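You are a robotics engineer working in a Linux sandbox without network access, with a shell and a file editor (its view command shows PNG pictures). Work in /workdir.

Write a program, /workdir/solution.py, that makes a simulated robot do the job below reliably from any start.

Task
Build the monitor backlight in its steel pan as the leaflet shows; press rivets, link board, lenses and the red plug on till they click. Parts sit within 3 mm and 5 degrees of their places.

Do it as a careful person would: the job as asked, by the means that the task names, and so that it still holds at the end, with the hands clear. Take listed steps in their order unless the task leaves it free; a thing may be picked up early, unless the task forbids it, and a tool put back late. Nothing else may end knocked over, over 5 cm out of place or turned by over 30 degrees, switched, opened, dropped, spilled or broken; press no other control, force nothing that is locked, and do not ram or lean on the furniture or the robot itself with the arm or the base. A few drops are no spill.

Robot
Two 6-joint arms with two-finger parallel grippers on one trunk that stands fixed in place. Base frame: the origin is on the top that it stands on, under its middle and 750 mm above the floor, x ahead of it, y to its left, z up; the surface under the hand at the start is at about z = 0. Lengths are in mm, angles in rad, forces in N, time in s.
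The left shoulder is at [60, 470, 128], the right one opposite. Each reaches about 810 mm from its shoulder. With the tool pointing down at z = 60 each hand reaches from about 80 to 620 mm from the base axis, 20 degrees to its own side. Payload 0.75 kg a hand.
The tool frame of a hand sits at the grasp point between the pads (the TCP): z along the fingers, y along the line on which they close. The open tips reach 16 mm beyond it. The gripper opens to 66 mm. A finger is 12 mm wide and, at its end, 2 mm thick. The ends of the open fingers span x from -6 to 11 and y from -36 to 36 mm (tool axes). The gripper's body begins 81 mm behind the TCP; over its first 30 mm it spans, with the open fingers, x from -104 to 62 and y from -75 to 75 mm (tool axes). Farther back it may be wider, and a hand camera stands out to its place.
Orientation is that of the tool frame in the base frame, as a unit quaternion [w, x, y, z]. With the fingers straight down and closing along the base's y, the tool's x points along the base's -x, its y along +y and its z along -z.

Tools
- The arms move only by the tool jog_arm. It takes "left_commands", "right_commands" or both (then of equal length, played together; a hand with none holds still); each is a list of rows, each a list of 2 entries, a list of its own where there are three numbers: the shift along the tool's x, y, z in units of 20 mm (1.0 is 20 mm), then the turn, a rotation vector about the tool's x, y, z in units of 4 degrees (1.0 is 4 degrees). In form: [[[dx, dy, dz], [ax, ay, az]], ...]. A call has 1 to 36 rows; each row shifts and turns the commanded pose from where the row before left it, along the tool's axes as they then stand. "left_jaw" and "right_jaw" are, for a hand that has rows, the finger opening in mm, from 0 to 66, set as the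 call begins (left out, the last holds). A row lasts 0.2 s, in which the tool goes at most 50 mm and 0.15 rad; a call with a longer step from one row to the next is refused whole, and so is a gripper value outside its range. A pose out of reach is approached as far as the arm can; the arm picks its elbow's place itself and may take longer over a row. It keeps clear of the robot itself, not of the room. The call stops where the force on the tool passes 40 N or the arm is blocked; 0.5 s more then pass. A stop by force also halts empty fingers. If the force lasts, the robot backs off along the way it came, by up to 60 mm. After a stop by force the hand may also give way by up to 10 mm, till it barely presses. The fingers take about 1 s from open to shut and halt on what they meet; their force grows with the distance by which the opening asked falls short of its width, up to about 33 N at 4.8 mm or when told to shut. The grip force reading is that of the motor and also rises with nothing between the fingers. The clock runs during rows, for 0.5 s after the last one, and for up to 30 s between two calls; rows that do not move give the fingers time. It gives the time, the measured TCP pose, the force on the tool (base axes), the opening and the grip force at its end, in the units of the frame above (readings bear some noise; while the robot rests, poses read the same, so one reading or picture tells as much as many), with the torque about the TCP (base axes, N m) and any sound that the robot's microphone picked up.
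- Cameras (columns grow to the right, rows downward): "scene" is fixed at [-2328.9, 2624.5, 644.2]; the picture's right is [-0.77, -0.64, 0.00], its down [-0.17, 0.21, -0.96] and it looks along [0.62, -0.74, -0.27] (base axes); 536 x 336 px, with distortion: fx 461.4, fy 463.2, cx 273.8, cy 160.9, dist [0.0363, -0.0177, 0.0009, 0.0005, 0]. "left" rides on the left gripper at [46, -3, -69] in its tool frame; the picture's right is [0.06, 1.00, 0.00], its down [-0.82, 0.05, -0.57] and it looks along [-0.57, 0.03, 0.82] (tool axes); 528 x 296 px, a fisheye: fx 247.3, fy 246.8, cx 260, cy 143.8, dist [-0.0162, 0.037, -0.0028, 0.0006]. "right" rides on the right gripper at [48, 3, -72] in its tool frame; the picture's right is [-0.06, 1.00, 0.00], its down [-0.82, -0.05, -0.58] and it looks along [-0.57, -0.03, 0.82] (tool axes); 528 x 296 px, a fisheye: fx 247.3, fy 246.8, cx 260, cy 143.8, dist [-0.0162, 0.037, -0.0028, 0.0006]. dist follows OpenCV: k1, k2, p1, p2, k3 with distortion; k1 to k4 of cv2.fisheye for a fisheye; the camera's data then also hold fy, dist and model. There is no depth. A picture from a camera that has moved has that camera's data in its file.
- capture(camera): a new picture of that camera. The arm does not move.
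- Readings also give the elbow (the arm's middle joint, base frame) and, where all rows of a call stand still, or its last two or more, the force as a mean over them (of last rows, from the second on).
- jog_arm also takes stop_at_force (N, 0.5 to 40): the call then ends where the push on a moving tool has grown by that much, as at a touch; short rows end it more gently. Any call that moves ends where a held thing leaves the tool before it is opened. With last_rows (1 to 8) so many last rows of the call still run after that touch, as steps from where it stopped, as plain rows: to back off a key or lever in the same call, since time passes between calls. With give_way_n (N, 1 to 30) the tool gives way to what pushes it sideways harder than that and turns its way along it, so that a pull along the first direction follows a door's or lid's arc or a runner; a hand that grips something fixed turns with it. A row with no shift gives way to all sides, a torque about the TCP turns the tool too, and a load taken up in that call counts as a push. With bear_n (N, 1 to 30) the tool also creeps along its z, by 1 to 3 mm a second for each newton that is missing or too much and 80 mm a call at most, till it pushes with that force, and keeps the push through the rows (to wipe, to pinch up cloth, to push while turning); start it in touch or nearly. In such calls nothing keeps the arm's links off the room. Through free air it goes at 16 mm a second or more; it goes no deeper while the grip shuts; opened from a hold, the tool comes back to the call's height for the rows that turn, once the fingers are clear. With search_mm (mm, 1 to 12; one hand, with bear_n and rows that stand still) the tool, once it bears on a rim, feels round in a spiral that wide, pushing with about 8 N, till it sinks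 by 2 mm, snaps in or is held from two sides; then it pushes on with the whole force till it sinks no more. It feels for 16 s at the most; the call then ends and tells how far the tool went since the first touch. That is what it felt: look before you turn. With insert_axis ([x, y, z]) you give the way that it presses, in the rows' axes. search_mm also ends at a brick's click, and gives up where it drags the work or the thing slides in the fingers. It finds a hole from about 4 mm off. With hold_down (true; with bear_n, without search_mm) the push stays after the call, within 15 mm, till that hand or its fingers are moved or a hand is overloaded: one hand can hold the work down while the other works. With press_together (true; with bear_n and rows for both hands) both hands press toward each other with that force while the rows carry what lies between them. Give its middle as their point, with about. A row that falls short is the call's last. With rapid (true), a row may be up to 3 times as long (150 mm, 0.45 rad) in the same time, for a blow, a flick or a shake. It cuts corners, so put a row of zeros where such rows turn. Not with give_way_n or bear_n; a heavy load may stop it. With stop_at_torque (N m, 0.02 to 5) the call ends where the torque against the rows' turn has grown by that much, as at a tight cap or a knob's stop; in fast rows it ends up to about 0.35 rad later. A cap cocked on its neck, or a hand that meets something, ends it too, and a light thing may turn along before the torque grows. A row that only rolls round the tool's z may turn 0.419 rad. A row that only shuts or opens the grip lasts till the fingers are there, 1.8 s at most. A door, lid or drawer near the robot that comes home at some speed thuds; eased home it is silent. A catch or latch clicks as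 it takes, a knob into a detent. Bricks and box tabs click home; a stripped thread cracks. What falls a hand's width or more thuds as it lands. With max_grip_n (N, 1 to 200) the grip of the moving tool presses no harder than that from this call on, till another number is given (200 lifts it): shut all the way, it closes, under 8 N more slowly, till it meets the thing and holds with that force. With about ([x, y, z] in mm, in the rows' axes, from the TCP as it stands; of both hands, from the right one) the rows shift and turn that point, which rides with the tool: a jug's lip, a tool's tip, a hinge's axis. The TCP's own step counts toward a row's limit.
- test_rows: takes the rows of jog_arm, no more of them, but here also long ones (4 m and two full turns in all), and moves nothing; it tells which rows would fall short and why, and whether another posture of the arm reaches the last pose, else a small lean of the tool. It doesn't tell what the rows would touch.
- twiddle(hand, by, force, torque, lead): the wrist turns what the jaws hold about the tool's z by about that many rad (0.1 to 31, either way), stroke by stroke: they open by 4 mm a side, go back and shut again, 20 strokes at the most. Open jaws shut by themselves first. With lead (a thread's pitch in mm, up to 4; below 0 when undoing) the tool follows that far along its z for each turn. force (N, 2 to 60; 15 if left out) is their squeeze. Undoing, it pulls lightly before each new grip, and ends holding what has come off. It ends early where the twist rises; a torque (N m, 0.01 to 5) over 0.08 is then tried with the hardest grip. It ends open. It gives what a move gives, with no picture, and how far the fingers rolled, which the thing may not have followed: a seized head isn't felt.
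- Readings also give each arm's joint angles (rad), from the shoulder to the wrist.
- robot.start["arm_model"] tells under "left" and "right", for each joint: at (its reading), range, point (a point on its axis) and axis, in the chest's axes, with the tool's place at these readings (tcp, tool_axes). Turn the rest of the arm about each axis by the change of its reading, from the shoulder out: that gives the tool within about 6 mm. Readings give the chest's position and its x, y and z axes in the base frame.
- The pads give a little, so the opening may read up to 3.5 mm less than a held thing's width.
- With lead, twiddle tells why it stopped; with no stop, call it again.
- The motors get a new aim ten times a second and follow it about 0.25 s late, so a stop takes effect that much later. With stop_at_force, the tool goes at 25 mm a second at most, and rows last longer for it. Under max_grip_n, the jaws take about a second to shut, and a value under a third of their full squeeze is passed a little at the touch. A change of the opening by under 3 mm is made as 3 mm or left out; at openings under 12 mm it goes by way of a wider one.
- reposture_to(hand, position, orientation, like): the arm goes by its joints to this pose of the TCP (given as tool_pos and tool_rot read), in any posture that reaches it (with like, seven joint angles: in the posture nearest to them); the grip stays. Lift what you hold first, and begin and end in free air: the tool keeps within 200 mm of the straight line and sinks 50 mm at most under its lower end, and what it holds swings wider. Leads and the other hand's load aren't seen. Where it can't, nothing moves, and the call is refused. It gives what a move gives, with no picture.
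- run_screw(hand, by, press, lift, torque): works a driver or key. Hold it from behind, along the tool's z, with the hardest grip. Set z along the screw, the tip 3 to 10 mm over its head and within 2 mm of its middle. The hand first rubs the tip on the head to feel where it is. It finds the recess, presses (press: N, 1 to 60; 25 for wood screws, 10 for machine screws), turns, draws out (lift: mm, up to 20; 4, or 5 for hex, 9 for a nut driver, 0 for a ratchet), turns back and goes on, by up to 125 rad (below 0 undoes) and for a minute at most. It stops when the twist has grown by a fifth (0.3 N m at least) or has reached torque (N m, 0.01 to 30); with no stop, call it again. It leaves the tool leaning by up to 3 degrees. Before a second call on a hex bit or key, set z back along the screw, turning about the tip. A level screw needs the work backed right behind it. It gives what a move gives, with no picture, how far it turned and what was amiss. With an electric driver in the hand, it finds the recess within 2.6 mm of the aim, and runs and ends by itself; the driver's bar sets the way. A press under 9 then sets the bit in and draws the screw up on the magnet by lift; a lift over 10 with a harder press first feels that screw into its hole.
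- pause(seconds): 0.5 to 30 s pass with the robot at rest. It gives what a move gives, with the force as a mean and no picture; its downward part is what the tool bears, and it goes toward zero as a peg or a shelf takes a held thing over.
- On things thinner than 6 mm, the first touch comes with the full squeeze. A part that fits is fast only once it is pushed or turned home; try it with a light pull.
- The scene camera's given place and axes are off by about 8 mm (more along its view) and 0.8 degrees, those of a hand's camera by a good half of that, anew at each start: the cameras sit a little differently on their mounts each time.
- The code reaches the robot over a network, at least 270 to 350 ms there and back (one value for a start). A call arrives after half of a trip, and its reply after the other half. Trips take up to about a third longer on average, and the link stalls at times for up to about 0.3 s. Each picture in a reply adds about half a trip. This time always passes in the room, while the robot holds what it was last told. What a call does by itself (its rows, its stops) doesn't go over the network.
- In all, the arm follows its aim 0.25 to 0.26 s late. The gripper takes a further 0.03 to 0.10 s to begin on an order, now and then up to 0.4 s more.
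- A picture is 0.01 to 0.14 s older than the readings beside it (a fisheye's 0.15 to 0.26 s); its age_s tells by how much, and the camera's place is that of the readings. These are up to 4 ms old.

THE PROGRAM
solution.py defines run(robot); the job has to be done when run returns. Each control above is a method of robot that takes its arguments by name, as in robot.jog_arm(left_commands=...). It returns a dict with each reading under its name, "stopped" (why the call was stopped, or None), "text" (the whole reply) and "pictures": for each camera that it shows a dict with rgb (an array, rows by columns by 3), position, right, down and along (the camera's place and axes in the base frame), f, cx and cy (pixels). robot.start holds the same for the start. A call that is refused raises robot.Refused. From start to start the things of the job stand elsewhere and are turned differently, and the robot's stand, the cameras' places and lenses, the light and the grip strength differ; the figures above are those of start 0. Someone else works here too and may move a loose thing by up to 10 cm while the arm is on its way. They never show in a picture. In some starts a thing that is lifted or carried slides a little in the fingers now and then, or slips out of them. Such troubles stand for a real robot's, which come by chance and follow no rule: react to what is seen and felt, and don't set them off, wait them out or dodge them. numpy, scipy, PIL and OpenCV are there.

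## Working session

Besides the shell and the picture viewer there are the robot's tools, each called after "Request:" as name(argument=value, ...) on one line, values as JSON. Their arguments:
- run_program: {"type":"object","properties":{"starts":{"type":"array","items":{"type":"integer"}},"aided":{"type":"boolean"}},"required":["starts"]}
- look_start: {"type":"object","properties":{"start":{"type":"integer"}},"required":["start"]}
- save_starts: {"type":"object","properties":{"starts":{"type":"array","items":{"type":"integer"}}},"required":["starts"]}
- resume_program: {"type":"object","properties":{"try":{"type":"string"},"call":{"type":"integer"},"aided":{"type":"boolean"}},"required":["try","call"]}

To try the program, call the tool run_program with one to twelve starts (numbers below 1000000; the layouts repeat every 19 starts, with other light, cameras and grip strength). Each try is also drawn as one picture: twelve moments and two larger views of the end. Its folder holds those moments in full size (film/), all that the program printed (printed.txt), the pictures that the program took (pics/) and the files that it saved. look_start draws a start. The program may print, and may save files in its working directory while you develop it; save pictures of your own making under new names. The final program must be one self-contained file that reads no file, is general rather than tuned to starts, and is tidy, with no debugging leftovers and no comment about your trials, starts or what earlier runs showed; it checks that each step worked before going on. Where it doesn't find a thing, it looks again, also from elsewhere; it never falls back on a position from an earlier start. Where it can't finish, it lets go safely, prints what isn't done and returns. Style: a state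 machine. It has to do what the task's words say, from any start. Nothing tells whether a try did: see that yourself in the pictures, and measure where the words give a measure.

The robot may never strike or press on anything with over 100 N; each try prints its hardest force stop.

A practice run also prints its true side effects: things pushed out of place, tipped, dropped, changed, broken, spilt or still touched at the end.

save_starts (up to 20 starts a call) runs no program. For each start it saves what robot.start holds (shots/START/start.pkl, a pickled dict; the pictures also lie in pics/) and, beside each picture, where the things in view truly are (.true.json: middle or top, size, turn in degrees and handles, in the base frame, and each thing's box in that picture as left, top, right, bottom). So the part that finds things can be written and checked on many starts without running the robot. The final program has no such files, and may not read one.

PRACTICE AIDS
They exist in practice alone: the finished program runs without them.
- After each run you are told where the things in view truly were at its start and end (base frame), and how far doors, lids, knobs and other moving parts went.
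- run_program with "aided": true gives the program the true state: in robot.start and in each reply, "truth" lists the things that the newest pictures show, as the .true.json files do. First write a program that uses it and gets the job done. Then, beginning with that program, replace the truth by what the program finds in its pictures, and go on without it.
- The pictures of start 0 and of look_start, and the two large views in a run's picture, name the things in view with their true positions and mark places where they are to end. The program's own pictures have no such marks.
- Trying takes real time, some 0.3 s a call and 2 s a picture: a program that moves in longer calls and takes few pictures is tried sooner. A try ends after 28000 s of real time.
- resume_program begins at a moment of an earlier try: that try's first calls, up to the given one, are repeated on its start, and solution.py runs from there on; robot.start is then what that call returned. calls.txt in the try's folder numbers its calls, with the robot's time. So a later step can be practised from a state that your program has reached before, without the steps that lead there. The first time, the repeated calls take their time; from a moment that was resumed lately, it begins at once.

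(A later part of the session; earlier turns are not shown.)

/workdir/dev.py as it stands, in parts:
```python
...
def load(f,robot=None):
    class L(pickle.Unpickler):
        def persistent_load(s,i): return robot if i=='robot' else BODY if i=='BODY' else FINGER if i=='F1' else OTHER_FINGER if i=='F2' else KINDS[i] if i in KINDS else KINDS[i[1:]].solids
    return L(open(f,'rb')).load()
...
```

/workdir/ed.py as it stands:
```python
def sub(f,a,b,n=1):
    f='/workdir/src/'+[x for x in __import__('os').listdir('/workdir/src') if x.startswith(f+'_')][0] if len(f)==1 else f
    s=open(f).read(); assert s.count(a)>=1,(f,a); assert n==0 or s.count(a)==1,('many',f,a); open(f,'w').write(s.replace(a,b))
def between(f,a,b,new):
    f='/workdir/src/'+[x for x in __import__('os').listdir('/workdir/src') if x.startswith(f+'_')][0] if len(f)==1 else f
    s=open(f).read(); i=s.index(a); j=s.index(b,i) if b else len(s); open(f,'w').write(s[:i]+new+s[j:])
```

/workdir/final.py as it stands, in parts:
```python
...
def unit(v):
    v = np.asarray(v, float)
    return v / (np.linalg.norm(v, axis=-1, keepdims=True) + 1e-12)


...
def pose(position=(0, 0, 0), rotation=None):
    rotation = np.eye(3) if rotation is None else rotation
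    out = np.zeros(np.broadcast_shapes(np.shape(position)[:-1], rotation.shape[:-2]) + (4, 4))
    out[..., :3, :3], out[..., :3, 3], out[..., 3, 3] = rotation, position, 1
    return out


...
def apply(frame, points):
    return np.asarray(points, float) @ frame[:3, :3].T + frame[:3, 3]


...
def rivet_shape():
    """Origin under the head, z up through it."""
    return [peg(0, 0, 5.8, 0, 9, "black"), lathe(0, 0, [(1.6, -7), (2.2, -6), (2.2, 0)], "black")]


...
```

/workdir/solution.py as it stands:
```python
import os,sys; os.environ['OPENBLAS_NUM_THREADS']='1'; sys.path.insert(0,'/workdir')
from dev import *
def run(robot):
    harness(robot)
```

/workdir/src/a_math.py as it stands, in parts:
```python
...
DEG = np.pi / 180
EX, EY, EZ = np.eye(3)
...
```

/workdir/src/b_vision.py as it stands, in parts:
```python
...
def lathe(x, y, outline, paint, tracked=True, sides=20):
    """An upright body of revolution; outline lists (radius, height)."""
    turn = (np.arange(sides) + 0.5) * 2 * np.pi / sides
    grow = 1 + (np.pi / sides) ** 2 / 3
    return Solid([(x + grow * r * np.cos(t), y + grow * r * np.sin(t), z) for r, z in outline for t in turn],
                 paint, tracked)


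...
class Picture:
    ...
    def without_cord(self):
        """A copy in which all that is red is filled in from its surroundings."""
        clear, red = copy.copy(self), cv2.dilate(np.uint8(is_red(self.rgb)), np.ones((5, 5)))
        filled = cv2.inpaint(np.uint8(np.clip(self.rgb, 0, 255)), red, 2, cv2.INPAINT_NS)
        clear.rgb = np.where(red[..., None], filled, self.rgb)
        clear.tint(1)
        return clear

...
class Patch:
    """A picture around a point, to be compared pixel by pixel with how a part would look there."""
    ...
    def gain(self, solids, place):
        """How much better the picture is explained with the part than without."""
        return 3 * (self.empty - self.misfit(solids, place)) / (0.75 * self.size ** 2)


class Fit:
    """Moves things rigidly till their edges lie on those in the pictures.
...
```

View /workdir/v/a.png

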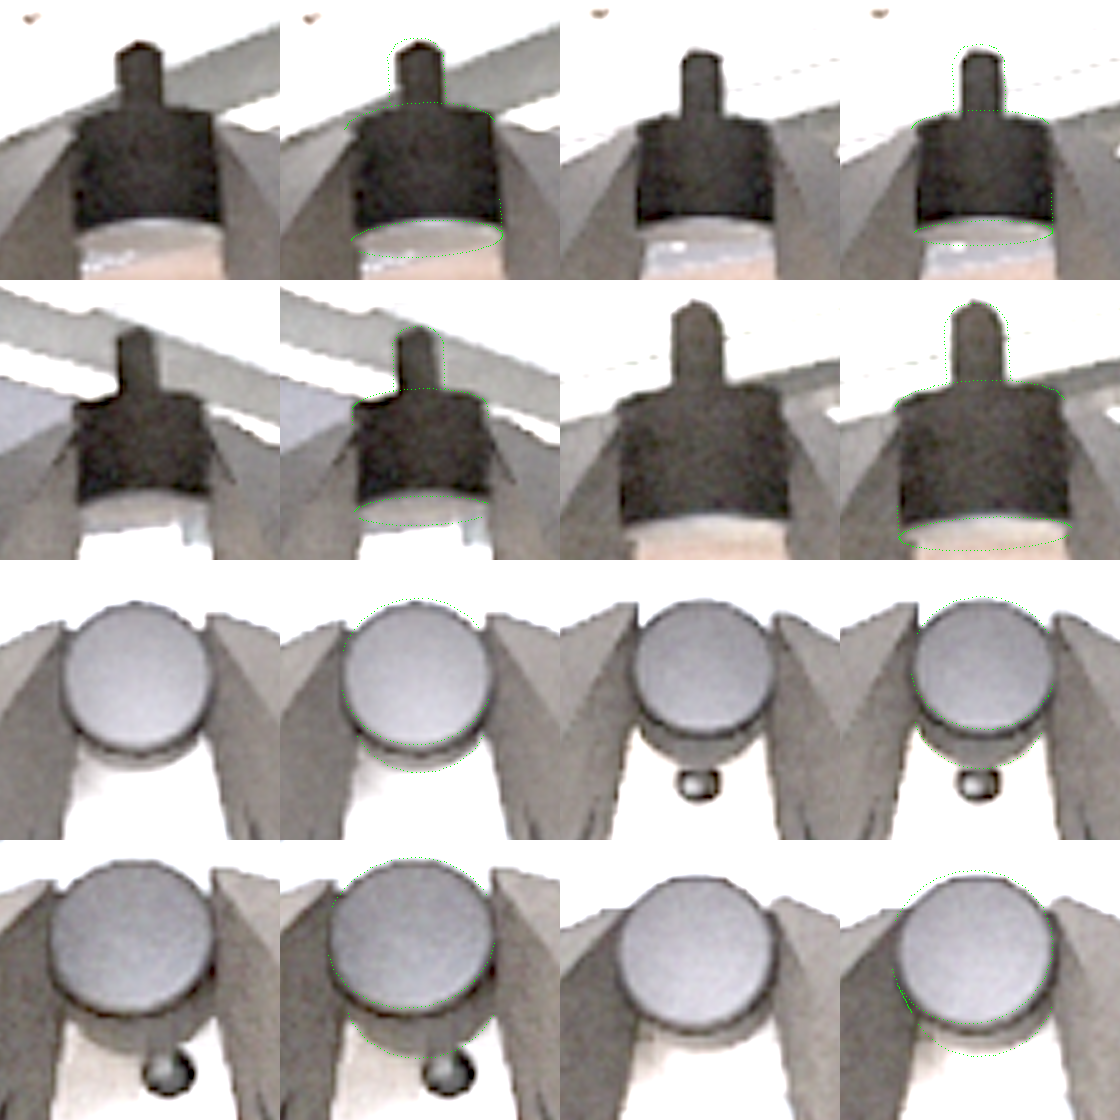

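```bash
cd /workdir; sed -n 1,54p src/b_vision.py | grep -n "sharp" ; cat > t115.py <<'E'
from dev import *
def shape(R,H,c,ch,cb,r=2.2,L=7):
    head=[(R-cb,0),(R,cb)] if cb else [(R,0)]
    head+=[(R,H-ch),(R-c,H)] if c else [(R,H)]
    return [lathe(0,0,head,"black"),lathe(0,0,[(r-.6,-L),(r,1-L),(r,0)],"black")]
H=[]
for f in sorted(glob.glob('/tmp/heldr/*.pkl')):
    job,p,c,tilt,yaw=load(f); a=job.arm
    if tilt<=3 and abs(a.opening-10.4)<1: H.append((a.tip@a.hold,p.without_cord(),job.cell.things(),a.tip@pose((0,0,-1.5)),c,np.arctan2(a.tip[2,0],-a.tip[2,2])/DEG))
for dims in eval(sys.argv[1]):
    S=shape(*dims); b=[]
    for place,p,things,pivot,c,lean in H:
        fit=Fit([p],[(S,place)],things,pivot,(0.6,0.4,0.45,0.01,.05,0.02),((2,4),(1,3),(1,2)),2.0); e=fit.motion@place
        d=c-apply(e,RIVET.middle); h=unit(np.cross(pivot[:3,1],EZ))
        b.append((lean,fit.support,np.sum(fit.weight*fit.miss**2)/np.sum(fit.weight),Patch(p,apply(place,RIVET.core),RIVET.reach+9,things,True).gain(S,e),fit.twist[4]/DEG,d[2],d@h))
    b=np.array(b); top=b[:,0]>30; side=b[:,0]<-30
    print(dims,'top',top.sum(),b[top,1:].mean(0).round(2).tolist(),b[top,4].std().round(1),'side',side.sum(),b[side,1:].mean(0).round(2).tolist(),b[side,4].std().round(1))
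E
python3 t115.py "[(5.8,9,0,0,0),(5.8,9,.4,.4,0),(5.8,9,.6,.6,0),(5.8,9,.6,.6,.6),(6,9,.6,.6,0),(6,9,.6,.6,.6),(6,9,.8,.8,0),(5.8,8.6,.5,.5,0),(5.8,9.4,.5,.5,0),(5.8,9,.5,.5,0,2,7),(5.8,9,.5,.5,0,2,6.5),(5.8,9,.5,.5,0,2,7.5)]"
```

```text
38:        self.sharp = np.sum(self.planes[a, :3] * self.planes[b, :3], 1) < 0.8
39:        links = coo_matrix((np.ones((~self.sharp).sum()), (a[~self.sharp], b[~self.sharp])),
(5.8, 9, 0, 0, 0) top 22 [0.79, 0.06, 0.9, -3.83, 1.55, 0.28] 1.3 side 22 [0.71, 0.07, 1.02, -2.54, -0.28, -0.8] 2.3
(5.8, 9, 0.4, 0.4, 0) top 22 [0.86, 0.04, 0.94, -2.04, 0.77, 0.13] 2.3 side 22 [0.71, 0.08, 1.02, -2.91, -0.27, -0.76] 3.1
(5.8, 9, 0.6, 0.6, 0) top 22 [0.91, 0.04, 1.0, 0.97, -0.37, -0.05] 2.1 side 22 [0.71, 0.07, 1.02, -2.84, -0.29, -0.73] 3.2
(5.8, 9, 0.6, 0.6, 0.6) top 22 [0.9, 0.05, 0.99, 0.46, -0.56, -0.19] 2.1 side 22 [0.68, 0.07, 1.01, -1.86, -0.24, -0.04] 3.3
(6, 9, 0.6, 0.6, 0) top 22 [0.9, 0.04, 0.99, 0.33, 1.2, 0.44] 1.8 side 22 [0.69, 0.08, 1.02, -2.64, -0.32, -0.83] 3.3
(6, 9, 0.6, 0.6, 0.6) top 22 [0.9, 0.04, 0.99, -0.05, 0.92, 0.26] 1.1 side 22 [0.7, 0.07, 1.03, -1.82, -0.26, -0.17] 2.7
(6, 9, 0.8, 0.8, 0) top 22 [0.94, 0.03, 1.03, 2.26, 0.2, 0.23] 1.4 side 22 [0.73, 0.08, 1.03, -4.03, -0.26, -1.08] 3.2
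(5.8, 8.6, 0.5, 0.5, 0) top 22 [0.88, 0.05, 0.95, -1.59, 0.04, 0.03] 2.6 side 22 [0.65, 0.08, 1.03, -3.06, -0.41, -0.36] 4.3
(5.8, 9.4, 0.5, 0.5, 0) top 22 [0.88, 0.04, 0.98, -0.11, 0.61, 0.11] 2.7 side 22 [0.69, 0.09, 1.0, -3.3, -0.09, -0.98] 3.7
(5.8, 9, 0.5, 0.5, 0, 2, 7) top 22 [0.88, 0.04, 0.97, -0.83, 0.31, 0.06] 2.6 side 22 [0.8, 0.06, 1.05, -2.12, -0.28, -0.7] 1.8
(5.8, 9, 0.5, 0.5, 0, 2, 6.5) top 22 [0.88, 0.04, 0.97, -0.83, 0.31, 0.06] 2.6 side 22 [0.77, 0.06, 1.05, -1.25, -0.13, -0.5] 3.1
(5.8, 9, 0.5, 0.5, 0, 2, 7.5) top 22 [0.88, 0.04, 0.97, -0.83, 0.31, 0.06] 2.6 side 22 [0.75, 0.07, 1.04, -2.01, -0.2, -0.62] 2.2
```

```bash
cd /workdir; python3 t115.py "[(5.8,9,.6,.6,.6,2,7),(5.9,9,.6,.6,.6,2,7),(5.9,9,.7,.7,.7,2,7),(6,9,.7,.7,.7,2,7),(6,9,.8,.8,.8,2,7),(5.9,9,.7,.7,.7,1.9,7),(5.9,9,.7,.7,.7,1.8,7),(5.9,9,.7,.7,.4,1.9,7),(5.9,9,.7,.7,0,1.9,7),(5.9,8.7,.7,.7,.7,1.9,7),(5.9,9.3,.7,.7,.7,1.9,7),(5.9,9,.7,.7,.7,1.9,6.7),(5.9,9,.7,.7,.7,1.9,7.3),(5.9,9,.7,.5,.7,1.9,7)]"; grep -n "def lens_shape" -A6 src/c_shapes.py
```

```text
(5.8, 9, 0.6, 0.6, 0.6, 2, 7) top 22 [0.9, 0.05, 1.0, 0.46, -0.56, -0.19] 2.1 side 22 [0.75, 0.08, 1.03, -1.41, -0.25, -0.05] 3.0
(5.9, 9, 0.6, 0.6, 0.6, 2, 7) top 22 [0.9, 0.04, 1.0, 0.38, 0.1, 0.01] 1.2 side 22 [0.76, 0.07, 1.04, -1.58, -0.26, -0.13] 2.5
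(5.9, 9, 0.7, 0.7, 0.7, 2, 7) top 22 [0.93, 0.04, 1.02, 1.23, -0.37, -0.09] 1.3 side 22 [0.77, 0.07, 1.03, -2.3, -0.21, -0.16] 2.9
(6, 9, 0.7, 0.7, 0.7, 2, 7) top 22 [0.92, 0.03, 1.0, 0.6, 0.46, 0.13] 1.2 side 22 [0.77, 0.07, 1.04, -2.09, -0.2, -0.25] 2.8
(6, 9, 0.8, 0.8, 0.8, 2, 7) top 22 [0.93, 0.03, 1.02, 1.47, -0.03, 0.03] 1.2 side 22 [0.76, 0.07, 1.01, -3.51, -0.24, -0.37] 1.6
(5.9, 9, 0.7, 0.7, 0.7, 1.9, 7) top 22 [0.93, 0.04, 1.02, 1.23, -0.37, -0.09] 1.3 side 22 [0.77, 0.06, 1.03, -2.05, -0.19, -0.1] 2.7
(5.9, 9, 0.7, 0.7, 0.7, 1.8, 7) top 22 [0.93, 0.04, 1.02, 1.23, -0.37, -0.09] 1.3 side 22 [0.79, 0.06, 1.03, -1.75, -0.22, 0.07] 2.6
(5.9, 9, 0.7, 0.7, 0.4, 1.9, 7) top 22 [0.93, 0.03, 1.01, 1.15, -0.22, -0.02] 1.9 side 22 [0.79, 0.05, 1.04, -2.22, -0.23, -0.42] 1.9
(5.9, 9, 0.7, 0.7, 0, 1.9, 7) top 22 [0.93, 0.03, 1.02, 1.58, -0.1, 0.09] 1.9 side 22 [0.78, 0.06, 1.04, -2.55, -0.22, -0.83] 2.2
(5.9, 8.7, 0.7, 0.7, 0.7, 1.9, 7) top 22 [0.93, 0.04, 1.01, 0.99, -0.65, -0.13] 1.3 side 22 [0.75, 0.07, 1.03, -2.66, -0.34, -0.02] 2.0
(5.9, 9.3, 0.7, 0.7, 0.7, 1.9, 7) top 22 [0.93, 0.03, 1.02, 1.45, -0.11, -0.06] 1.3 side 22 [0.76, 0.06, 1.03, -1.83, -0.04, -0.38] 3.0
(5.9, 9, 0.7, 0.7, 0.7, 1.9, 6.7) top 22 [0.93, 0.04, 1.02, 1.23, -0.37, -0.09] 1.3 side 22 [0.81, 0.06, 1.04, -1.79, -0.14, -0.13] 2.3
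(5.9, 9, 0.7, 0.7, 0.7, 1.9, 7.3) top 22 [0.93, 0.04, 1.02, 1.23, -0.37, -0.09] 1.3 side 22 [0.76, 0.06, 1.03, -2.35, -0.23, -0.1] 3.0
(5.9, 9, 0.7, 0.5, 0.7, 1.9, 7) top 22 [0.82, 0.05, 0.86, -6.63, 1.25, 0.02] 1.6 side 22 [0.63, 0.06, 1.05, -0.93, -0.25, 0.1] 2.7
76:def lens_shape():
77-    """Origin in the middle of its flat side, which has the hole; z toward the dome."""
78-    return [lathe(0, 0, [(8.4, 0), (8.4, 7.3), (7.9, 8.0), (6.5, 9.0), (3.5, 10)], "lens"),
79-            peg(0, 0, 4.15, -0.02, 0.1, "lens")]
80-
81-
82-def plug_shape():
```

```bash
cd /workdir; cat t62.py; python3 - <<'E'
from dev import *
print(len(RIVET.grasps),len(RIVET.points),RIVET.costs.sum(),RIVET.rests[0][:3,3],RIVET.core)
E
python3 - <<'E'
from ed import *
sub('c','''    return [peg(0, 0, 5.8, 0, 9, "black"), lathe(0, 0, [(1.6, -7), (2.2, -6), (2.2, 0)], "black")]''',
'''    return [lathe(0, 0, [(5.3, 0), (5.9, 0.6), (5.9, 8.4), (5.3, 9)], "black"),
            lathe(0, 0, [(1.3, -6.9), (1.9, -5.9), (1.9, 0)], "black")]''')
from dev import *
print(len(RIVET.grasps),len(RIVET.points),RIVET.costs.sum(),RIVET.rests[0][:3,3],RIVET.core)
E
```

```text
import pickle,numpy as np
O=sorted(pickle.load(open('/tmp/loc0.pkl','rb'))+pickle.load(open('/tmp/loc1.pkl','rb')),key=lambda o:o[0])
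for k in ('lens','rivet','plug'):
    C=[o for o in O if o[0].startswith(k)]
    if not C: continue
    ok=[o for o in C if o[3]<2.2 and abs(o[4])<14]
    print(k,len(ok),len(C),'merit',np.percentile([o[2] for o in ok],[0,5,50]).round(2),'cpu',np.mean([o[5] for o in C]).round(1))
    print('   ',*[f"{o[0][len(k)+1:-2]} t{o[1]} m{o[2]:.1f} e{o[3]:.1f} dt{o[4]:.0f};" for o in C if not(o[3]<2.2 and abs(o[4])<14)])
42 100 18.3146263640851 [-0.    1.    5.78] [0.  0.  4.5]
42 140 18.26079348275185 [-0.    1.05  5.88] [0.  0.  4.5]
```

```bash
cd /workdir; cat t61.py; ls /tmp/*.pkl /tmp/*/ -d | head -30; cat t66.py | head -30
```

```text
# find_again on the cached cases, with the last pose taken away
from dev import *
import contextlib
half=int(sys.argv[1]); OUT=[]
for f in sorted(glob.glob(f'/tmp/hyp/{sys.argv[2] if len(sys.argv)>2 else ""}*.pkl'))[half::2]:
    t,mid,H=pickle.load(open(f,'rb')); c,part,P,T=load(f.replace('hyp','cases')); kind=part.kind; part.kind=kind
    if not hasattr(c,'seats'): c.seats=[]
    last=shifted(part.place@turned(0,2.2),0*EZ); last=shifted(last,t['centre']+(2,-2,0)-apply(last,kind.middle)); t0=time.process_time()
    with contextlib.redirect_stdout(io.StringIO()):
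        S=Traces(shown(kind,P),c.things(part),c.floor).sightings(kind,2,c.sockets(kind),last)
    m,pl=max(S,key=merit_of); OUT.append((f[9:-4],t['tilt'],m,norm(apply(pl,kind.middle)-t['centre']),np.arccos(np.clip(pl[2,2],-1,1))/DEG-t['tilt'],time.process_time()-t0,pl,sorted(x for x,_ in S)))
pickle.dump(OUT,open(f'/tmp/loc{half}.pkl','wb'))
/tmp/all.pkl
/tmp/bash_jobs.1000/
/tmp/bash_tool_92098284-174d-4041-8b24-60bc0a35068a/
/tmp/cands.pkl
/tmp/cases/
/tmp/feat0.pkl
/tmp/feat1.pkl
/tmp/gt.pkl
/tmp/held/
/tmp/heldp/
/tmp/heldr/
/tmp/hyp/
/tmp/insp.pkl
/tmp/loc0.pkl
/tmp/loc1.pkl
/tmp/low.pkl
/tmp/low2.pkl
/tmp/plug/
/tmp/riv0.pkl
/tmp/riv1.pkl
/tmp/rows0.pkl
/tmp/rows1.pkl
/tmp/shade.pkl
/tmp/src_old/
/tmp/stock0.pkl
/tmp/stock1.pkl
/tmp/stock10.pkl
/tmp/stock11.pkl
/tmp/stock12.pkl
/tmp/stock13.pkl
from dev import *
import re
R={}
for S,f in surveys():
    tr=layout(S)
    for l in open(f'/tmp/stock{S%19}.txt'):
        m=re.match(r'\s+seen ([a-z ]+) \[(.*?)\] (\S+)',l)
        if not m: continue
        k=KINDS[m[1]]; p=np.array(m[2].split(),float)
        ok=min(norm(p-(0,y,19)) for y in REST_YS)<5 if k is BAR else min(norm(p-x) for kk,x,t in tr if kk is k)<6
        R.setdefault((k.name,ok),[]).append((float(m[3]),S%19,p.round().astype(int).tolist()))
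for (k,ok),v in sorted(R.items()):
    v.sort(reverse=not ok); print(k,ok,len(v),*[f'{a:.2f}@{b}{c if not ok else ""}' for a,b,c in v[:8]])
```

```bash
cd /workdir; export OPENBLAS_NUM_THREADS=1; cat t22.py; ls /tmp/hyp | grep -c rivet; python3 t62.py | cut -c1-600; (python3 t61.py 0 rivet & python3 t61.py 1 rivet; wait) 2>&1 | tail -3; python3 t62.py | cut -c1-600; python3 t66.py | cut -c1-330
```

```text
from dev import *
import i_find,io,contextlib
rows=[]
for S,f in surveys()[int(sys.argv[1])::2]:
    c=load(f); t0=time.time(); c.parts=c.parts[:1]; c.pan.seated=True; c.refuted=[]; c.seats=list_seats(c.pan)
    c.floor=Ground([(KIT,np.eye(4))]+surroundings(c.arms))
    pics=c.pictures[10:] if len(sys.argv)>2 else c.pictures
    with contextlib.redirect_stdout(open(f'/tmp/stock{S%19}.txt','w')): c.take_stock(pics)
    tr=layout(S); out=[]
    for p in c.parts[1:]:
        if p.kind is BAR: e=min(norm(p.middle-(0,y,19)) for y in REST_YS)+100*(p.place[0,1]>-.99); tilt=0
        else: e,t=min(((norm(p.middle-m),t) for k,m,t in tr if k is p.kind),key=lambda e:e[0]); tilt=abs(np.arccos(np.clip(p.place[2,2],-1,1))/DEG-t.get('tilt',91 if p.kind is RIVET else 0))
        if e>1.8 or tilt>12: out.append(f'{p.kind.name}({p.middle[0]:.0f},{p.middle[1]:.0f}) e{e:.1f} t{tilt:.0f}')
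    print(S%19,len(c.parts)-1,round(time.time()-t0),*out,flush=True); c.pictures=[]
106
rivet 80 106 merit [0.76 0.86 1.16] cpu 1.4
    39_141 t0 m2.2 e7.5 dt178; 39_163 t91 m0.1 e2.8 dt48; 39_169 t91 m0.2 e9.7 dt-69; 39_177 t0 m2.3 e7.1 dt179; 71_193 t91 m0.9 e0.6 dt-14; 72_296 t180 m2.1 e6.5 dt-178; 72_316 t180 m2.2 e6.4 dt-179; 72_415 t105 m1.5 e1.2 dt-15; 72_419 t105 m1.7 e1.2 dt-15; 73_362 t91 m1.3 e4.1 dt28; 73_382 t91 m1.7 e3.6 dt29; 73_404 t91 m1.3 e8.6 dt35; 73_522 t91 m1.4 e24.4 dt-55; 73_526 t98 m1.3 e4.3 dt-52; 73_583 t98 m-0.1 e2.8 dt28; 73_635 t98 m-0.2 e2.8 dt28; 73_688 t98 m0.1 e2.8 dt28; 74_189 t180 m2.5 e6.5 dt-178; 74_242 t180 m2.0 e6.2 dt-178; 74_275 t180 m1.9 e6.2 dt-179; 74_321 t180 m2.2 e6.2 dt-178; 
rivet 90 106 merit [0.73 0.83 1.2 ] cpu 1.5
    39_141 t0 m2.4 e7.2 dt180; 39_163 t91 m-0.0 e2.8 dt48; 39_169 t91 m0.1 e11.2 dt1; 39_177 t0 m2.4 e7.0 dt179; 57_231 t34 m2.4 e7.1 dt127; 72_419 t105 m1.7 e1.3 dt-14; 73_362 t91 m1.5 e3.8 dt30; 73_382 t91 m1.7 e3.6 dt27; 73_404 t91 m1.4 e2.6 dt47; 73_522 t91 m1.3 e25.4 dt-40; 73_526 t98 m1.4 e4.4 dt-52; 73_530 t91 m1.8 e4.7 dt34; 73_583 t98 m-0.0 e2.8 dt28; 73_635 t98 m-0.2 e2.8 dt28; 73_688 t98 m0.1 e2.8 dt28; 74_758 t180 m2.3 e6.1 dt-180;
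lens False 38 0.06@11[-142, -36, 15] 0.01@4[-142, -37, 17] -0.04@9[-143, -37, 15] -0.06@11[-141, -1, 15] -0.23@12[-141, 30, 15] -0.29@16[-141, 35, 15] -0.30@1[-141, -37, 15] -0.36@18[-141, 16, 15]
lens True 114 0.09@15 0.63@0 0.66@3 0.74@15 0.78@7 0.78@10 0.81@0 0.83@6
light bar False 1 -0.37@18[-10, 145, 21]
light bar True 38 1.07@12 1.07@15 1.11@8 1.13@9 1.19@16 1.19@18 1.23@10 1.25@3
link board False 29 0.03@9[-96, -316, 15] -0.26@15[-1, -324, 13] -0.36@18[-19, -304, 15] -0.46@6[-57, -260, 15] -0.54@4[-108, -218, 15] -0.56@5[-76, -369, 8] -0.57@7[-109, -218, 15] -0.58@9[-77, -355, 12]
link board True 19 0.84@12 1.08@10 1.10@14 1.11@11 1.19@9 1.33@5 1.34@7 1.36@4
plug False 53 0.20@11[61, 129, 18] -0.03@4[61, 144, 17] -0.17@16[90, 73, 14] -0.17@1[63, 142, 17] -0.22@7[91, 38, 21] -0.34@12[121, -24, 17] -0.40@15[89, -17, 18] -0.52@5[77, 99, 16]
plug True 21 2.15@3 2.16@18 2.24@18 2.25@15 2.26@17 2.27@14 2.33@6 2.33@7
rivet False 76 0.62@11[57, 121, 15] 0.45@8[58, 121, 16] 0.32@11[57, 142, 29] 0.23@8[-15, 236, 17] 0.16@13[64, 171, 20] 0.08@3[62, 238, 26] 0.07@5[127, 108, 29] 0.06@2[101, 130, 23]
rivet True 38 0.67@8 0.78@2 0.79@4 0.79@5 0.81@14 0.85@5 0.86@9 0.87@12
```

```bash
cd /workdir; export OPENBLAS_NUM_THREADS=1; (python3 t22.py 0 & python3 t22.py 1; wait) 2>&1 | tr '\n' '|'; echo; python3 t66.py | grep -E '^(rivet|plug)' | cut -c1-330
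```

```text
1 12 25 lens(32,-329) e1.9 t0|0 12 29|3 12 24 lens(152,-329) e2.4 t6|2 12 25 rivet(-48,-375) e0.8 t16|5 12 24 rivet(13,-151) e6.4 t2|4 12 24 rivet(-111,-357) e5.8 t36|7 12 22 lens(23,-326) e2.2 t112|6 12 23 lens(168,-324) e2.4 t171|9 12 23|8 12 24 lens(125,-327) e3.1 t131|11 12 24|10 12 23|13 12 22|12 12 21|15 11 20 lens(139,103) e1.4 t175 lens(168,-324) e1.0 t177|14 12 22 lens(97,5) e1.1 t175|17 12 23 lens(105,-134) e1.3 t173|16 12 22|18 12 26 lens(133,46) e1.2 t172|
plug False 53 0.16@11[61, 129, 17] -0.14@4[61, 144, 17] -0.25@1[63, 142, 17] -0.26@16[90, 73, 14] -0.33@7[91, 38, 21] -0.37@12[127, -22, 17] -0.48@15[87, -17, 17] -0.60@5[82, 95, 20]
plug True 21 2.30@18 2.31@18 2.33@3 2.35@14 2.35@15 2.39@17 2.40@7 2.42@13
rivet False 77 0.75@5[13, -151, 13] 0.64@11[57, 126, 19] 0.38@8[59, 121, 15] 0.34@11[57, 144, 28] 0.19@2[101, 130, 25] 0.18@0[60, 134, 23] 0.17@13[64, 171, 20] 0.14@8[-18, 236, 15]
rivet True 37 0.73@8 0.80@14 0.82@4 0.84@5 0.88@9 0.93@8 0.93@12 0.93@18
```

```bash
cd /workdir; python3 build.py; awk 'length>120{print FILENAME":"FNR": "$0}' final.py; cat src/head.txt; cat build.py
```

```text
2395 lines; long: [216, 444, 1044, 1100, 1362, 1642, 1660, 1705, 1733, 1961, 1996, 2005, 2168]
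final.py:216:         moved = self.project(np.array([apply(pivot @ exp6(twist), local) for twist in np.r_[np.diag(steps), [[0] * 6]]]))
final.py:444:         terms = self.detail(cv2.GaussianBlur(terms.reshape(self.size, self.size, -1), (5, 5), self.blur)).reshape(terms.shape)
final.py:1044:                                  for s in solids for a, b in s.points[s.edges[s.sharp, :2]]] + [s.points for s in solids])
final.py:1100: CORD_ROOT = Solid([ROOT + (x, 1.3 * np.cos(t), 1.3 * np.sin(t)) for x in (0, 7) for t in np.arange(8) * np.pi / 4], "red")
final.py:1362:             rows = np.concatenate([0.3 * np.swapaxes(slopes[:, -1], 1, 2), 4 * axes.reshape(len(ends), -1, 3).swapaxes(1, 2),
final.py:1642:                         tried = self.rated(self.rested(place @ turn if axis > 2 else shifted(place, way * np.eye(3)[axis])))
final.py:1660:             amiss = 0.2 * np.clip(max(hovers, sunk) - 1, 0, 3) + 0.06 * np.clip(topples - 0.3, 0, 2) * (kind is not PLUG)
final.py:1705:     return [dropped(kind, pose(middle + slide * along, about(2, heading + turn - (kind is BAR) * np.pi / 2)) @ rest, ground)
final.py:1733:         if picture.inside(picture.project(around), 6).all() and not cast(eye, unit(around - eye), picture.riders())[0].any():
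final.py:1961:                     if self.missing(kind) and all(norm(p.middle - part.middle) > 10 for p in self.parts if not p.seated):
final.py:1996:                 tried.append(fitted(start, pose(apply(start, kind.core), pads[:3, :3]), (1.5, 0.4, 1.5, 0.01, 0.1, 0.02)))
final.py:2005:         """Finds where the pan has got to in its jig, then the seat's bearer if that has play. Gives whether it shows."""
final.py:2168:         merit, place = confirm(part.kind, part.place, [cell.look(arm)], cell.things(part), (1.5, 1.5, 0.2, 0.01, 0.01, 0.05))
"""Builds the monitor backlight in its pan: two light bars, two rivets, the link board, six lenses, the red plug.

The hand cameras find the kit and the parts by fitting their shapes to the edges in the pictures; the same fits
calibrate the arms. A state machine (class Job, at the end) then takes one seat after the other: it looks at a part,
grasps it, measures it over its seat, feels it in, and pushes till it clicks. Lengths are in mm, forces in N.
"""
"""src/*.py -> final.py (copy it to solution.py for unaided tries)"""
import ast,glob,re
out=open('/workdir/src/head.txt').read()
for f in sorted(glob.glob('/workdir/src/[a-z]_*.py')):
    text=open(f).read(); lines=text.split('\n'); drop=set()
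    for n in ast.walk(ast.parse(text)):
        if (isinstance(n,ast.Expr) and isinstance(n.value,ast.Call) and getattr(n.value.func,'id','')=='note'
            or isinstance(n,ast.FunctionDef) and n.name=='note' or isinstance(n,ast.ImportFrom) and n.names[0].name=='*'):
            drop|=set(range(n.lineno-1,n.end_lineno))
    out+='\n'.join(l for i,l in enumerate(lines) if i not in drop).strip('\n')+'\n\n\n'
out=out.rstrip('\n')+'\n'
open('/workdir/final.py','w').write(out); compile(out,'final','exec')
print(len(out.split('\n')),'lines; long:',[i+1 for i,l in enumerate(out.split('\n')) if len(l)>120])
```

```bash
cd /workdir; cat src/a_math.py; sed -n 1,286p src/b_vision.py; sed -n 332,400p src/b_vision.py
```

```text
import copy
from enum import Enum, auto

import cv2
import numpy as np
from scipy.sparse import coo_matrix
from scipy.sparse.csgraph import connected_components
from scipy.spatial import ConvexHull
from scipy.spatial.transform import Rotation

# ---------------------------------------------------------------- rigid motions

DEG = np.pi / 180
EX, EY, EZ = np.eye(3)


def unit(v):
    v = np.asarray(v, float)
    return v / (np.linalg.norm(v, axis=-1, keepdims=True) + 1e-12)


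def norm(v):
    return float(np.linalg.norm(v))


def merit_of(entry):
    return entry[0]


def rot(vector):
    return cv2.Rodrigues(np.array(vector, float))[0]


def rotvec(matrix):
    return Rotation.from_matrix(matrix[:3, :3]).as_rotvec()


def pose(position=(0, 0, 0), rotation=None):
    rotation = np.eye(3) if rotation is None else rotation
    out = np.zeros(np.broadcast_shapes(np.shape(position)[:-1], rotation.shape[:-2]) + (4, 4))
    out[..., :3, :3], out[..., :3, 3], out[..., 3, 3] = rotation, position, 1
    return out


def inv(frame):
    return pose(-frame[:3, :3].T @ frame[:3, 3], frame[:3, :3].T)


def apply(frame, points):
    return np.asarray(points, float) @ frame[:3, :3].T + frame[:3, 3]


def exp6(twist):
    return pose(twist[:3], rot(twist[3:]))


def log6(frame):
    return np.r_[frame[:3, 3], rotvec(frame)]


def shifted(frame, offset):
    return pose(frame[..., :3, 3] + offset, frame[..., :3, :3])


def wrap(angle, period=2 * np.pi):
    return (angle + period / 2) % period - period / 2


def about(axis, angle):
    """Rotations about the x (0), y (1) or z (2) axis."""
    a, b = (axis + 1) % 3, (axis + 2) % 3
    out = np.zeros(np.shape(angle) + (3, 3))
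    out[..., axis, axis] = 1
    out[..., a, a] = out[..., b, b] = np.cos(angle)
    out[..., b, a] = np.sin(angle)
    out[..., a, b] = -out[..., b, a]
    return out


def turned(axis, angle):
    return pose(rotation=about(axis, angle))


def pointing(heading, lean=0.0):
    """A tool that points down, turned about the vertical, then leaning so that its camera looks steeper."""
    return about(2, heading) @ np.diag([-1.0, 1, -1]) @ about(1, lean)


def spread_out(frames, points):
    """The points as each of several frames carries them."""
    return points @ np.swapaxes(frames[..., :3, :3], -1, -2) + frames[..., None, :3, 3]


def rotations_of(vectors):
    return Rotation.from_rotvec(vectors.reshape(-1, 3)).as_matrix().reshape(*vectors.shape, 3)


def line(start, end, step=30.0):
    """Poses on the straight way from one pose to another, without the first."""
    shift, turn = end[:3, 3] - start[:3, 3], rotvec(inv(start) @ end)
    count = int(np.ceil(max(norm(shift) / step, norm(turn) / 0.12) - 1e-6))
    return [pose(start[:3, 3] + shift * k / count, start[:3, :3] @ rot(turn * k / count)) for k in range(1, count + 1)]


def note(*words):
    print("   ", *(round(float(w), 2) if isinstance(w, (float, np.floating)) else w for w in words))
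from a_math import *
# ---------------------------------------------------------------- seeing: solids, rays, edges

# Typical colour of a lit surface (red, green, blue) and how much its brightness may vary.
PAINTS = {
    "any": (130, 120, 110, 0.9), "table": (180, 172, 168, 0.25), "board": (62, 61, 67, 0.2),
    "steel": (150, 154, 160, 0.3), "cream": (228, 215, 198, 0.2), "white": (238, 226, 214, 0.15),
    "brass": (190, 150, 75, 0.4), "yellow": (235, 190, 90, 0.2), "hole": (35, 33, 33, 0.7),
    "pink": (215, 148, 155, 0.25), "green": (52, 112, 50, 0.3), "red": (195, 52, 42, 0.25),
    "lens": (155, 168, 176, 0.25), "black": (30, 29, 28, 0.35), "finger": (32, 30, 27, 0.35),
    "line": (190, 188, 188, 0.3),
}
PAINT_NAMES = list(PAINTS)
TO_YUV = np.array([[0.33, 0.42, 0.25], [0.6, -0.6, 0.0], [0.3, 0.3, -0.6]])
PAINT_RGB = np.array([p[:3] for p in PAINTS.values()], float)
PAINT_YUV = PAINT_RGB @ TO_YUV.T
PAINT_SPREAD = np.array([p[3] for p in PAINTS.values()])


def is_red(rgb):
    return rgb[..., 1] + 12 < 0.52 * (rgb[..., 0] + 12)


class Solid:
    """A convex body. Faces that meet at a shallow angle count as one smooth surface."""

    def __init__(self, points, paint, tracked=True):
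        self.points, self.paint = np.array(points, float), PAINT_NAMES.index(paint)
        hull = ConvexHull(self.points)
        key = np.round(hull.equations * [300, 300, 300, 20] + 0.137).astype(int)
        _, first, plane_of = np.unique(key, axis=0, return_index=True, return_inverse=True)
        self.planes, plane_of = hull.equations[first], plane_of.ravel()
        self.edges = np.array([[*np.delete(tri, k), plane_of[i], plane_of[j]]
                               for i, tri in enumerate(hull.simplices)
                               for k, j in enumerate(hull.neighbors[i])
                               if i < j and plane_of[i] != plane_of[j]])
        a, b = self.edges[:, 2], self.edges[:, 3]
        self.sharp = np.sum(self.planes[a, :3] * self.planes[b, :3], 1) < 0.8
        links = coo_matrix((np.ones((~self.sharp).sum()), (a[~self.sharp], b[~self.sharp])),
                           shape=(len(first),) * 2)
        self.surface = connected_components(links, directed=False)[1]
        self.centre = (self.points.min(0) + self.points.max(0)) / 2
        self.radius = np.linalg.norm(self.points - self.centre, axis=1).max()
        self.bulk, self.tracked = 0.62 * hull.volume ** (1 / 3), tracked        # the radius of a ball as large

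    def distance(self, points):
        """About how far outside of it the points are."""
        return (points @ self.planes[:, :3].T + self.planes[:, 3]).max(-1)


def box(xs, ys, zs, paint, tracked=True):
    return Solid([(x, y, z) for x in xs for y in ys for z in zs], paint, tracked)


def lathe(x, y, outline, paint, tracked=True, sides=20):
    """An upright body of revolution; outline lists (radius, height)."""
    turn = (np.arange(sides) + 0.5) * 2 * np.pi / sides
    grow = 1 + (np.pi / sides) ** 2 / 3
    return Solid([(x + grow * r * np.cos(t), y + grow * r * np.sin(t), z) for r, z in outline for t in turn],
                 paint, tracked)


def peg(x, y, radius, low, high, paint, tracked=True):
    return lathe(x, y, [(radius, low), (radius, high)], paint, tracked)


class Picture:
    """A fisheye picture; frame is the camera's pose in the frame that things are given in."""

    def __init__(self, data):
        self.focal = np.array([data["f"], data.get("fy", data["f"])], float)
        self.centre = np.array([data["cx"], data["cy"]], float)
        self.dist = np.array(data["dist"], float)[:4]
        self.rgb = np.array(data["rgb"], np.float32)
        self.yuv = self.rgb @ TO_YUV.T.astype(np.float32)
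        self.size = np.array(self.rgb.shape[1::-1])
        self.frame = np.eye(4)
        self.own = []           # (solids, pose in the camera) of the fingers and what they hold
        self.hiding = []        # (solids, pose) of the other hand
        self.blur = 1.0

    def tint(self, factors):
        self.rgb = self.rgb * np.float32(factors)
        self.yuv = self.rgb @ TO_YUV.T.astype(np.float32)

    def without_cord(self):
        """A copy in which all that is red is filled in from its surroundings."""
        clear, red = copy.copy(self), cv2.dilate(np.uint8(is_red(self.rgb)), np.ones((5, 5)))
        filled = cv2.inpaint(np.uint8(np.clip(self.rgb, 0, 255)), red, 2, cv2.INPAINT_NS)
        clear.rgb = np.where(red[..., None], filled, self.rgb)
        clear.tint(1)
        return clear

    def bend(self, angle):
        t, k = angle * angle, self.dist
        return angle * (1 + t * (k[0] + t * (k[1] + t * (k[2] + t * k[3]))))

    def project(self, points):
        local = apply(inv(self.frame), points)
        off = np.hypot(local[..., 0], local[..., 1]) + 1e-9
        angle = np.minimum(np.arctan2(off, local[..., 2]), 1.6)
        return local[..., :2] * (self.bend(angle) / off)[..., None] * self.focal + self.centre

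    def flow(self, points, pivot):
        """How the points' pixels move with each part of a twist in the frame pivot."""
        local, steps = apply(inv(pivot), points), np.repeat([0.05, 5e-4], 3)
        moved = self.project(np.array([apply(pivot @ exp6(twist), local) for twist in np.r_[np.diag(steps), [[0] * 6]]]))
        return np.moveaxis(moved[:6] - moved[6], 0, -1) / steps

    def rays(self, pixels):
        flat = (np.asarray(pixels, float) - self.centre) / self.focal
        off = np.hypot(flat[..., 0], flat[..., 1]) + 1e-9
        table = np.linspace(0, 1.6, 400)
        angle = np.interp(off, self.bend(table), table)
        local = np.concatenate([flat * (np.sin(angle) / off)[..., None], np.cos(angle)[..., None]], -1)
        return local @ self.frame[:3, :3].T

    def on_level(self, pixels, height):
        """Where these pixels' rays meet a level plane."""
        rays, eye = self.rays(pixels), self.frame[:3, 3]
        return eye + rays * ((height - eye[2]) / np.minimum(rays[..., 2], -1e-3))[..., None]

    def inside(self, pixels, margin=2.0):
        return (np.all((pixels > margin) & (pixels < self.size - 1 - margin), -1)
                & (np.linalg.norm(pixels - self.centre, axis=-1) < 1.08 * self.focal[0] - margin))

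    def sample(self, pixels, image=None):
        pixels = np.asarray(pixels, np.float32)
        return cv2.remap(self.yuv if image is None else image, pixels[..., 0], pixels[..., 1],
                         cv2.INTER_LINEAR, borderMode=cv2.BORDER_REPLICATE)

    def grid(self, step):
        """Evenly spread pixels, rows by columns."""
        return np.stack(np.meshgrid(*(np.arange(step // 2, n, step) for n in self.size)), -1).astype(float)

    def balance(self, things):
        """Takes out the camera's brightness and colour cast, by the board and the table."""
        pixels = self.grid(9).reshape(-1, 2)
        pixels = pixels[self.inside(pixels)]
        near, _, paint, normal = cast(self.frame[:3, 3], self.rays(pixels), things + self.riders())
        seen, ratios = self.sample(pixels[None], self.rgb)[0], []
        for name, share in (("board", 1), ("table", 3)):
            mine = (paint == PAINT_NAMES.index(name)) & (normal[:, 2] > 0.9) & (near > 1 / 450)
            ratios.append((np.array(PAINTS[name][:3]) / (seen[mine] + 1))[::share])
        ratios = np.vstack(ratios)
        if len(ratios) < 30:
            return None
        level = ratios.mean(1, keepdims=True)
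        factors = np.median(ratios / level, 0) * np.median(level)
        self.tint(factors)
        return factors

    def riders(self):
        return [(solids, self.frame @ place) for solids, place in self.own] + self.hiding


def cast(eye, rays, things):
    """For each ray the nearest surface: 1/distance, a number for the surface, its paint, its normal."""
    rays = np.ascontiguousarray(rays, np.float32)
    near = np.zeros(len(rays), np.float32)
    label, paint, normal = np.zeros(len(rays), int), np.zeros(len(rays), int), np.tile(EZ, (len(rays), 1))
    for number, (solids, place) in enumerate(things):
        origin = apply(inv(place), eye)
        local = (place[:3, :3].T.astype(np.float32) @ rays.T)
        for count, solid in enumerate(solids):
            to = solid.centre - origin
            reach = to @ to - solid.radius ** 2
            some = (np.flatnonzero(to.astype(np.float32) @ local > np.sqrt(reach)) if reach > 0
                    else np.arange(len(rays)))
            height = solid.planes[:, :3] @ origin + solid.planes[:, 3]
            front = height > 0
            if not len(some) or not front.any():
                continue
            slopes = (-solid.planes[:, :3] / np.where(np.abs(height) < 1e-6, -1e-6, height)[:, None])
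            part = local[:, some]
            entries = slopes[front].astype(np.float32) @ part
            entry = entries.min(0)
            hit = (entry > near[some]) & (entry >= (slopes[~front].astype(np.float32) @ part).max(0))
            plane = np.flatnonzero(front)[entries[:, hit].argmin(0)]
            some = some[hit]
            near[some], paint[some] = entry[hit], solid.paint
            label[some] = (number + 1) * 100000 + count * 100 + solid.surface[plane] % 100
            normal[some] = solid.planes[plane, :3] @ place[:3, :3].T
    return near, label, paint, normal


def edge_points(picture, things, spacing):
    """Points along the sharp edges and outlines of the things, with the edges' directions."""
    eye, found = picture.frame[:3, 3], []
    for number, (solids, place) in enumerate(things):
        origin = apply(inv(place), eye)
        for count, solid in enumerate(solids):
            if solid.tracked:
                front = solid.planes[:, :3] @ origin + solid.planes[:, 3] > 0
                a, b = front[solid.edges[:, 2]], front[solid.edges[:, 3]]
                ends = solid.edges[(a != b) | (a & solid.sharp), :2]
                found.append(np.c_[apply(place, solid.points[ends]).reshape(-1, 6), ends,
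                                   np.full((len(ends), 2), (number, count))])
    found = np.vstack(found)
    start, step = found[:, :3], found[:, 3:6] - found[:, :3]
    length = np.linalg.norm(step, axis=1)
    foot = np.clip(np.sum((eye - start) * step, 1) / length ** 2, 0, 1)
    share = length * picture.focal[0] / np.linalg.norm(start + foot[:, None] * step - eye, axis=1) / spacing
    share = np.minimum(share, 70)
    total = np.r_[0, np.cumsum(share)]
    marks = np.arange(0.5, total[-1])
    edge = np.searchsorted(total, marks) - 1
    along = (marks - total[edge]) / share[edge]
    return start[edge] + along[:, None] * step[edge], unit(step[edge]), np.c_[found[edge, 6:], along]


class Profiles:
    """Short lines across the expected edges, each with how well the picture fits at every shift."""
    HALF, FINE, RUNS = 4, 3, 6

    def __init__(self, picture, moving, fixed, reach, spacing, most, coarse=1):
        eye, things = picture.frame[:3, 3], list(moving) + list(fixed) + picture.riders()
        points, directions, source = edge_points(picture, moving, spacing)
        pixels = picture.project(points)
        tangent = picture.project(points + 0.2 * directions) - pixels
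        distance = np.linalg.norm(points - eye, axis=1)
        keep = np.flatnonzero(picture.inside(pixels, self.HALF * coarse)
                              & (np.linalg.norm(tangent, axis=1) * distance > 0.04 * picture.focal[0]))
        near = cast(eye, unit(points[keep] - eye), things)[0]
        keep = keep[near * (distance[keep] - 0.6) < 1]
        keep = keep[np.linspace(0, len(keep) - 1, min(most, len(keep))).astype(int)]
        self.picture, self.points, self.pixels, self.source = picture, points[keep], pixels[keep], source[keep]
        tangent = unit(tangent[keep])
        self.normals = tangent[:, ::-1] * [1, -1]
        self.shifts = np.arange(-2 * reach, 2 * reach + 1) * 0.5 * coarse
        self.cost = np.zeros((0, len(self.shifts)))
        if len(keep):
            self.compare(things, tangent, reach, coarse)

    def compare(self, things, tangent, reach, coarse):
        picture, count, half = self.picture, len(self.points), self.HALF
        fine = (np.arange(-(half + 2) * self.FINE, (half + 2) * self.FINE) + 0.5) / self.FINE
        lines = self.pixels[:, None] + coarse * fine[:, None] * self.normals[:, None]
        _, label, paint, normal = cast(picture.frame[:3, 3], picture.rays(lines).reshape(-1, 3), things)
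        label, paint, up = (v.reshape(count, -1) for v in (label, paint, normal[:, 2]))
        run = np.c_[np.zeros(count, int), np.cumsum(label[:, 1:] != label[:, :-1], 1)]
        member = np.minimum(run, self.RUNS - 1)[..., None] == np.arange(self.RUNS)
        blur = picture.blur if coarse == 1 else np.hypot(picture.blur / coarse, 0.6)
        kernel = np.exp(-0.5 * ((np.arange(-half, half + 1)[:, None] - fine) / blur) ** 2)
        mix = (kernel / kernel.sum(1, keepdims=True)) @ member
        rows, first = np.arange(count)[:, None], member.argmax(1)
        paint, side = paint[rows, first], np.clip(1 - up[rows, first], 0, 1) * (paint[rows, first] > 0)
        colour = PAINT_YUV[paint] * (1 - 0.4 * side)[..., None]
        spread = PAINT_SPREAD[paint] + 0.25 * side
        image = picture.yuv if coarse == 1 else cv2.GaussianBlur(picture.yuv, (0, 0), 0.6 * coarse)
        steps = np.arange(-2 * (half + reach), 2 * (half + reach) + 1) * 0.5 * coarse
        lines = self.pixels[:, None] + steps[:, None] * self.normals[:, None]
        seen = sum(picture.sample(lines + k * coarse * tangent[:, None], image) for k in (-1, 0, 1)) / 3
        window = np.arange(len(self.shifts)) + 2 * np.arange(2 * half + 1)[:, None]
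        level = np.maximum(seen[:, window[:, 2 * reach], 0].mean(1), 20)
        slope = np.linspace(-1, 1, 2 * half + 1)
        misfit = 0
        for channel in range(3):
            mean = (mix @ colour[..., channel, None])
            own = spread * np.abs(colour[..., channel]) + (4 + 0.07 * colour[..., 0] if channel else 3)
            tint = (mix @ colour[..., 0, None]) * (0.1 if channel else 0)
            noise = (1.2 + 0.012 * level)[:, None, None] ** 2
            cover = ((mix * own[:, None] ** 2) @ mix.transpose(0, 2, 1) + 0.1 * mean * mean.transpose(0, 2, 1)
                     + tint * tint.transpose(0, 2, 1) + noise * (np.eye(len(slope)) + np.outer(slope, slope)))
            miss = seen[:, window, channel] - mean
            misfit = misfit + np.sum(miss * np.linalg.solve(cover, miss), 1)
        self.misfit = misfit
        self.cost = 5.0 * np.log1p(misfit / 12)
        self.cost -= self.cost.min(1, keepdims=True)

    def measure(self, expected, leeway):
        """Each line's edge position near the expected one, and how much it is to be trusted."""
        shifts, rows = self.shifts, np.arange(len(self.cost))
        pull = self.cost + 0.5 * ((shifts - expected[:, None]) / leeway) ** 2
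        best = np.clip(pull.argmin(1), 1, len(shifts) - 2)
        for _ in range(2):
            best = np.clip(best + np.stack([self.cost[rows, best + k] for k in (-1, 0, 1)]).argmin(0) - 1,
                           1, len(shifts) - 2)
        a, b, c = (self.misfit[rows, best + k] for k in (-1, 0, 1))
        step, bend = shifts[1] - shifts[0], np.maximum(a - 2 * b + c, 1e-6)
        found = shifts[best] + step * np.clip(0.5 * (a - c) / bend, -1, 1)
        variance = step ** 2 * ((12 + b) / (5 * bend) + 0.2)
        weight = 1 / variance / (1 + (found - expected) ** 2 / (leeway ** 2 + variance)) ** 2
        return found, weight * (b <= np.minimum(a, c)) / (1 + 0.3 * self.cost[rows, best] + (b / 120) ** 2)


        gloss = np.c_[(1 - facing) ** 2, np.maximum(rays[:, 2] + 2 * facing * normal[:, 2], 0) ** 10]
        terms[mine] = np.concatenate([0 * terms[mine, :, :4], colour * np.c_[up ** 0, normal * up][:, None],
                                      colour ** 0 * gloss[:, None], colour * np.eye(3)], -1)
        terms = self.detail(cv2.GaussianBlur(terms.reshape(self.size, self.size, -1), (5, 5), self.blur)).reshape(terms.shape)
        terms, light = (terms[self.used] / self.noise[..., None]).reshape(-1, len(self.USUAL)), self.USUAL
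        for leeway in (40, 8):
            miss = self.seen.ravel() - terms @ np.float32(light)
            rows = terms.T * np.repeat(1 / (1 + np.sum(miss.reshape(-1, 3) ** 2, 1) / leeway), 3)
            light = light + np.linalg.solve(rows @ terms + self.WEIGHTS,
                                            rows @ miss + self.WEIGHTS @ (self.USUAL - light))
        miss, odd = self.seen - (terms @ np.float32(light)).reshape(-1, 3), light - self.USUAL
        return np.sum(np.log1p(np.sum(miss ** 2, 1) / 4)) + odd @ self.WEIGHTS @ odd / 4

    def gain(self, solids, place):
        """How much better the picture is explained with the part than without."""
        return 3 * (self.empty - self.misfit(solids, place)) / (0.75 * self.size ** 2)


class Fit:
    """Moves things rigidly till their edges lie on those in the pictures.

    The motion is a twist in the frame pivot; sigma says how far each part of it may be expected to go.
    Results: motion (to be applied from the left), spread (of the twist) and support (0 to 1).
    """

    def __init__(self, pictures, moving, fixed, pivot, sigma, stages, spacing=3.0, most=500):
        twist, prior = np.zeros(6), np.diag(1 / np.array(sigma, float) ** 2)
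        self.support, self.count, information = 0.0, 0, prior
        for coarse, reach in stages:
            motion = pivot @ exp6(twist) @ inv(pivot)
            placed = [(solids, motion @ place) for solids, place in moving]
            self.lines = [Profiles(p, placed, fixed, reach, spacing * coarse, most, coarse) for p in pictures]
            self.lines = [lines for lines in self.lines if len(lines.points)]
            if not self.lines:
                break
            slopes = [np.sum(lines.picture.flow(lines.points, pivot @ exp6(twist)) * lines.normals[..., None], 1)
                      for lines in self.lines]
            joined, change = np.vstack(slopes), np.zeros(6)
            for leeway in np.geomspace(0.6 * reach, 0.45, 3 + reach) * coarse:
                found, weight = np.hstack([lines.measure(s @ change, leeway) for lines, s in zip(self.lines, slopes)])
                weight = weight / (1 + len(weight) / 100)
                information = joined.T @ (joined * weight[:, None]) + prior
                change = np.linalg.solve(information, joined.T @ (weight * found) - prior @ twist)
            twist = twist + change
            self.found, self.weight, self.miss = found, weight, found - joined @ change
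            self.count = len(found)
            self.support = float(np.mean((np.abs(self.miss) < 0.8 * coarse)
                                         & (weight * (1 + len(weight) / 100) * coarse ** 2 > 0.8)))
        self.twist, self.motion = twist, pivot @ exp6(twist) @ inv(pivot)
        self.cover = np.linalg.inv(information)
        self.spread = np.sqrt(np.diag(self.cover))
```

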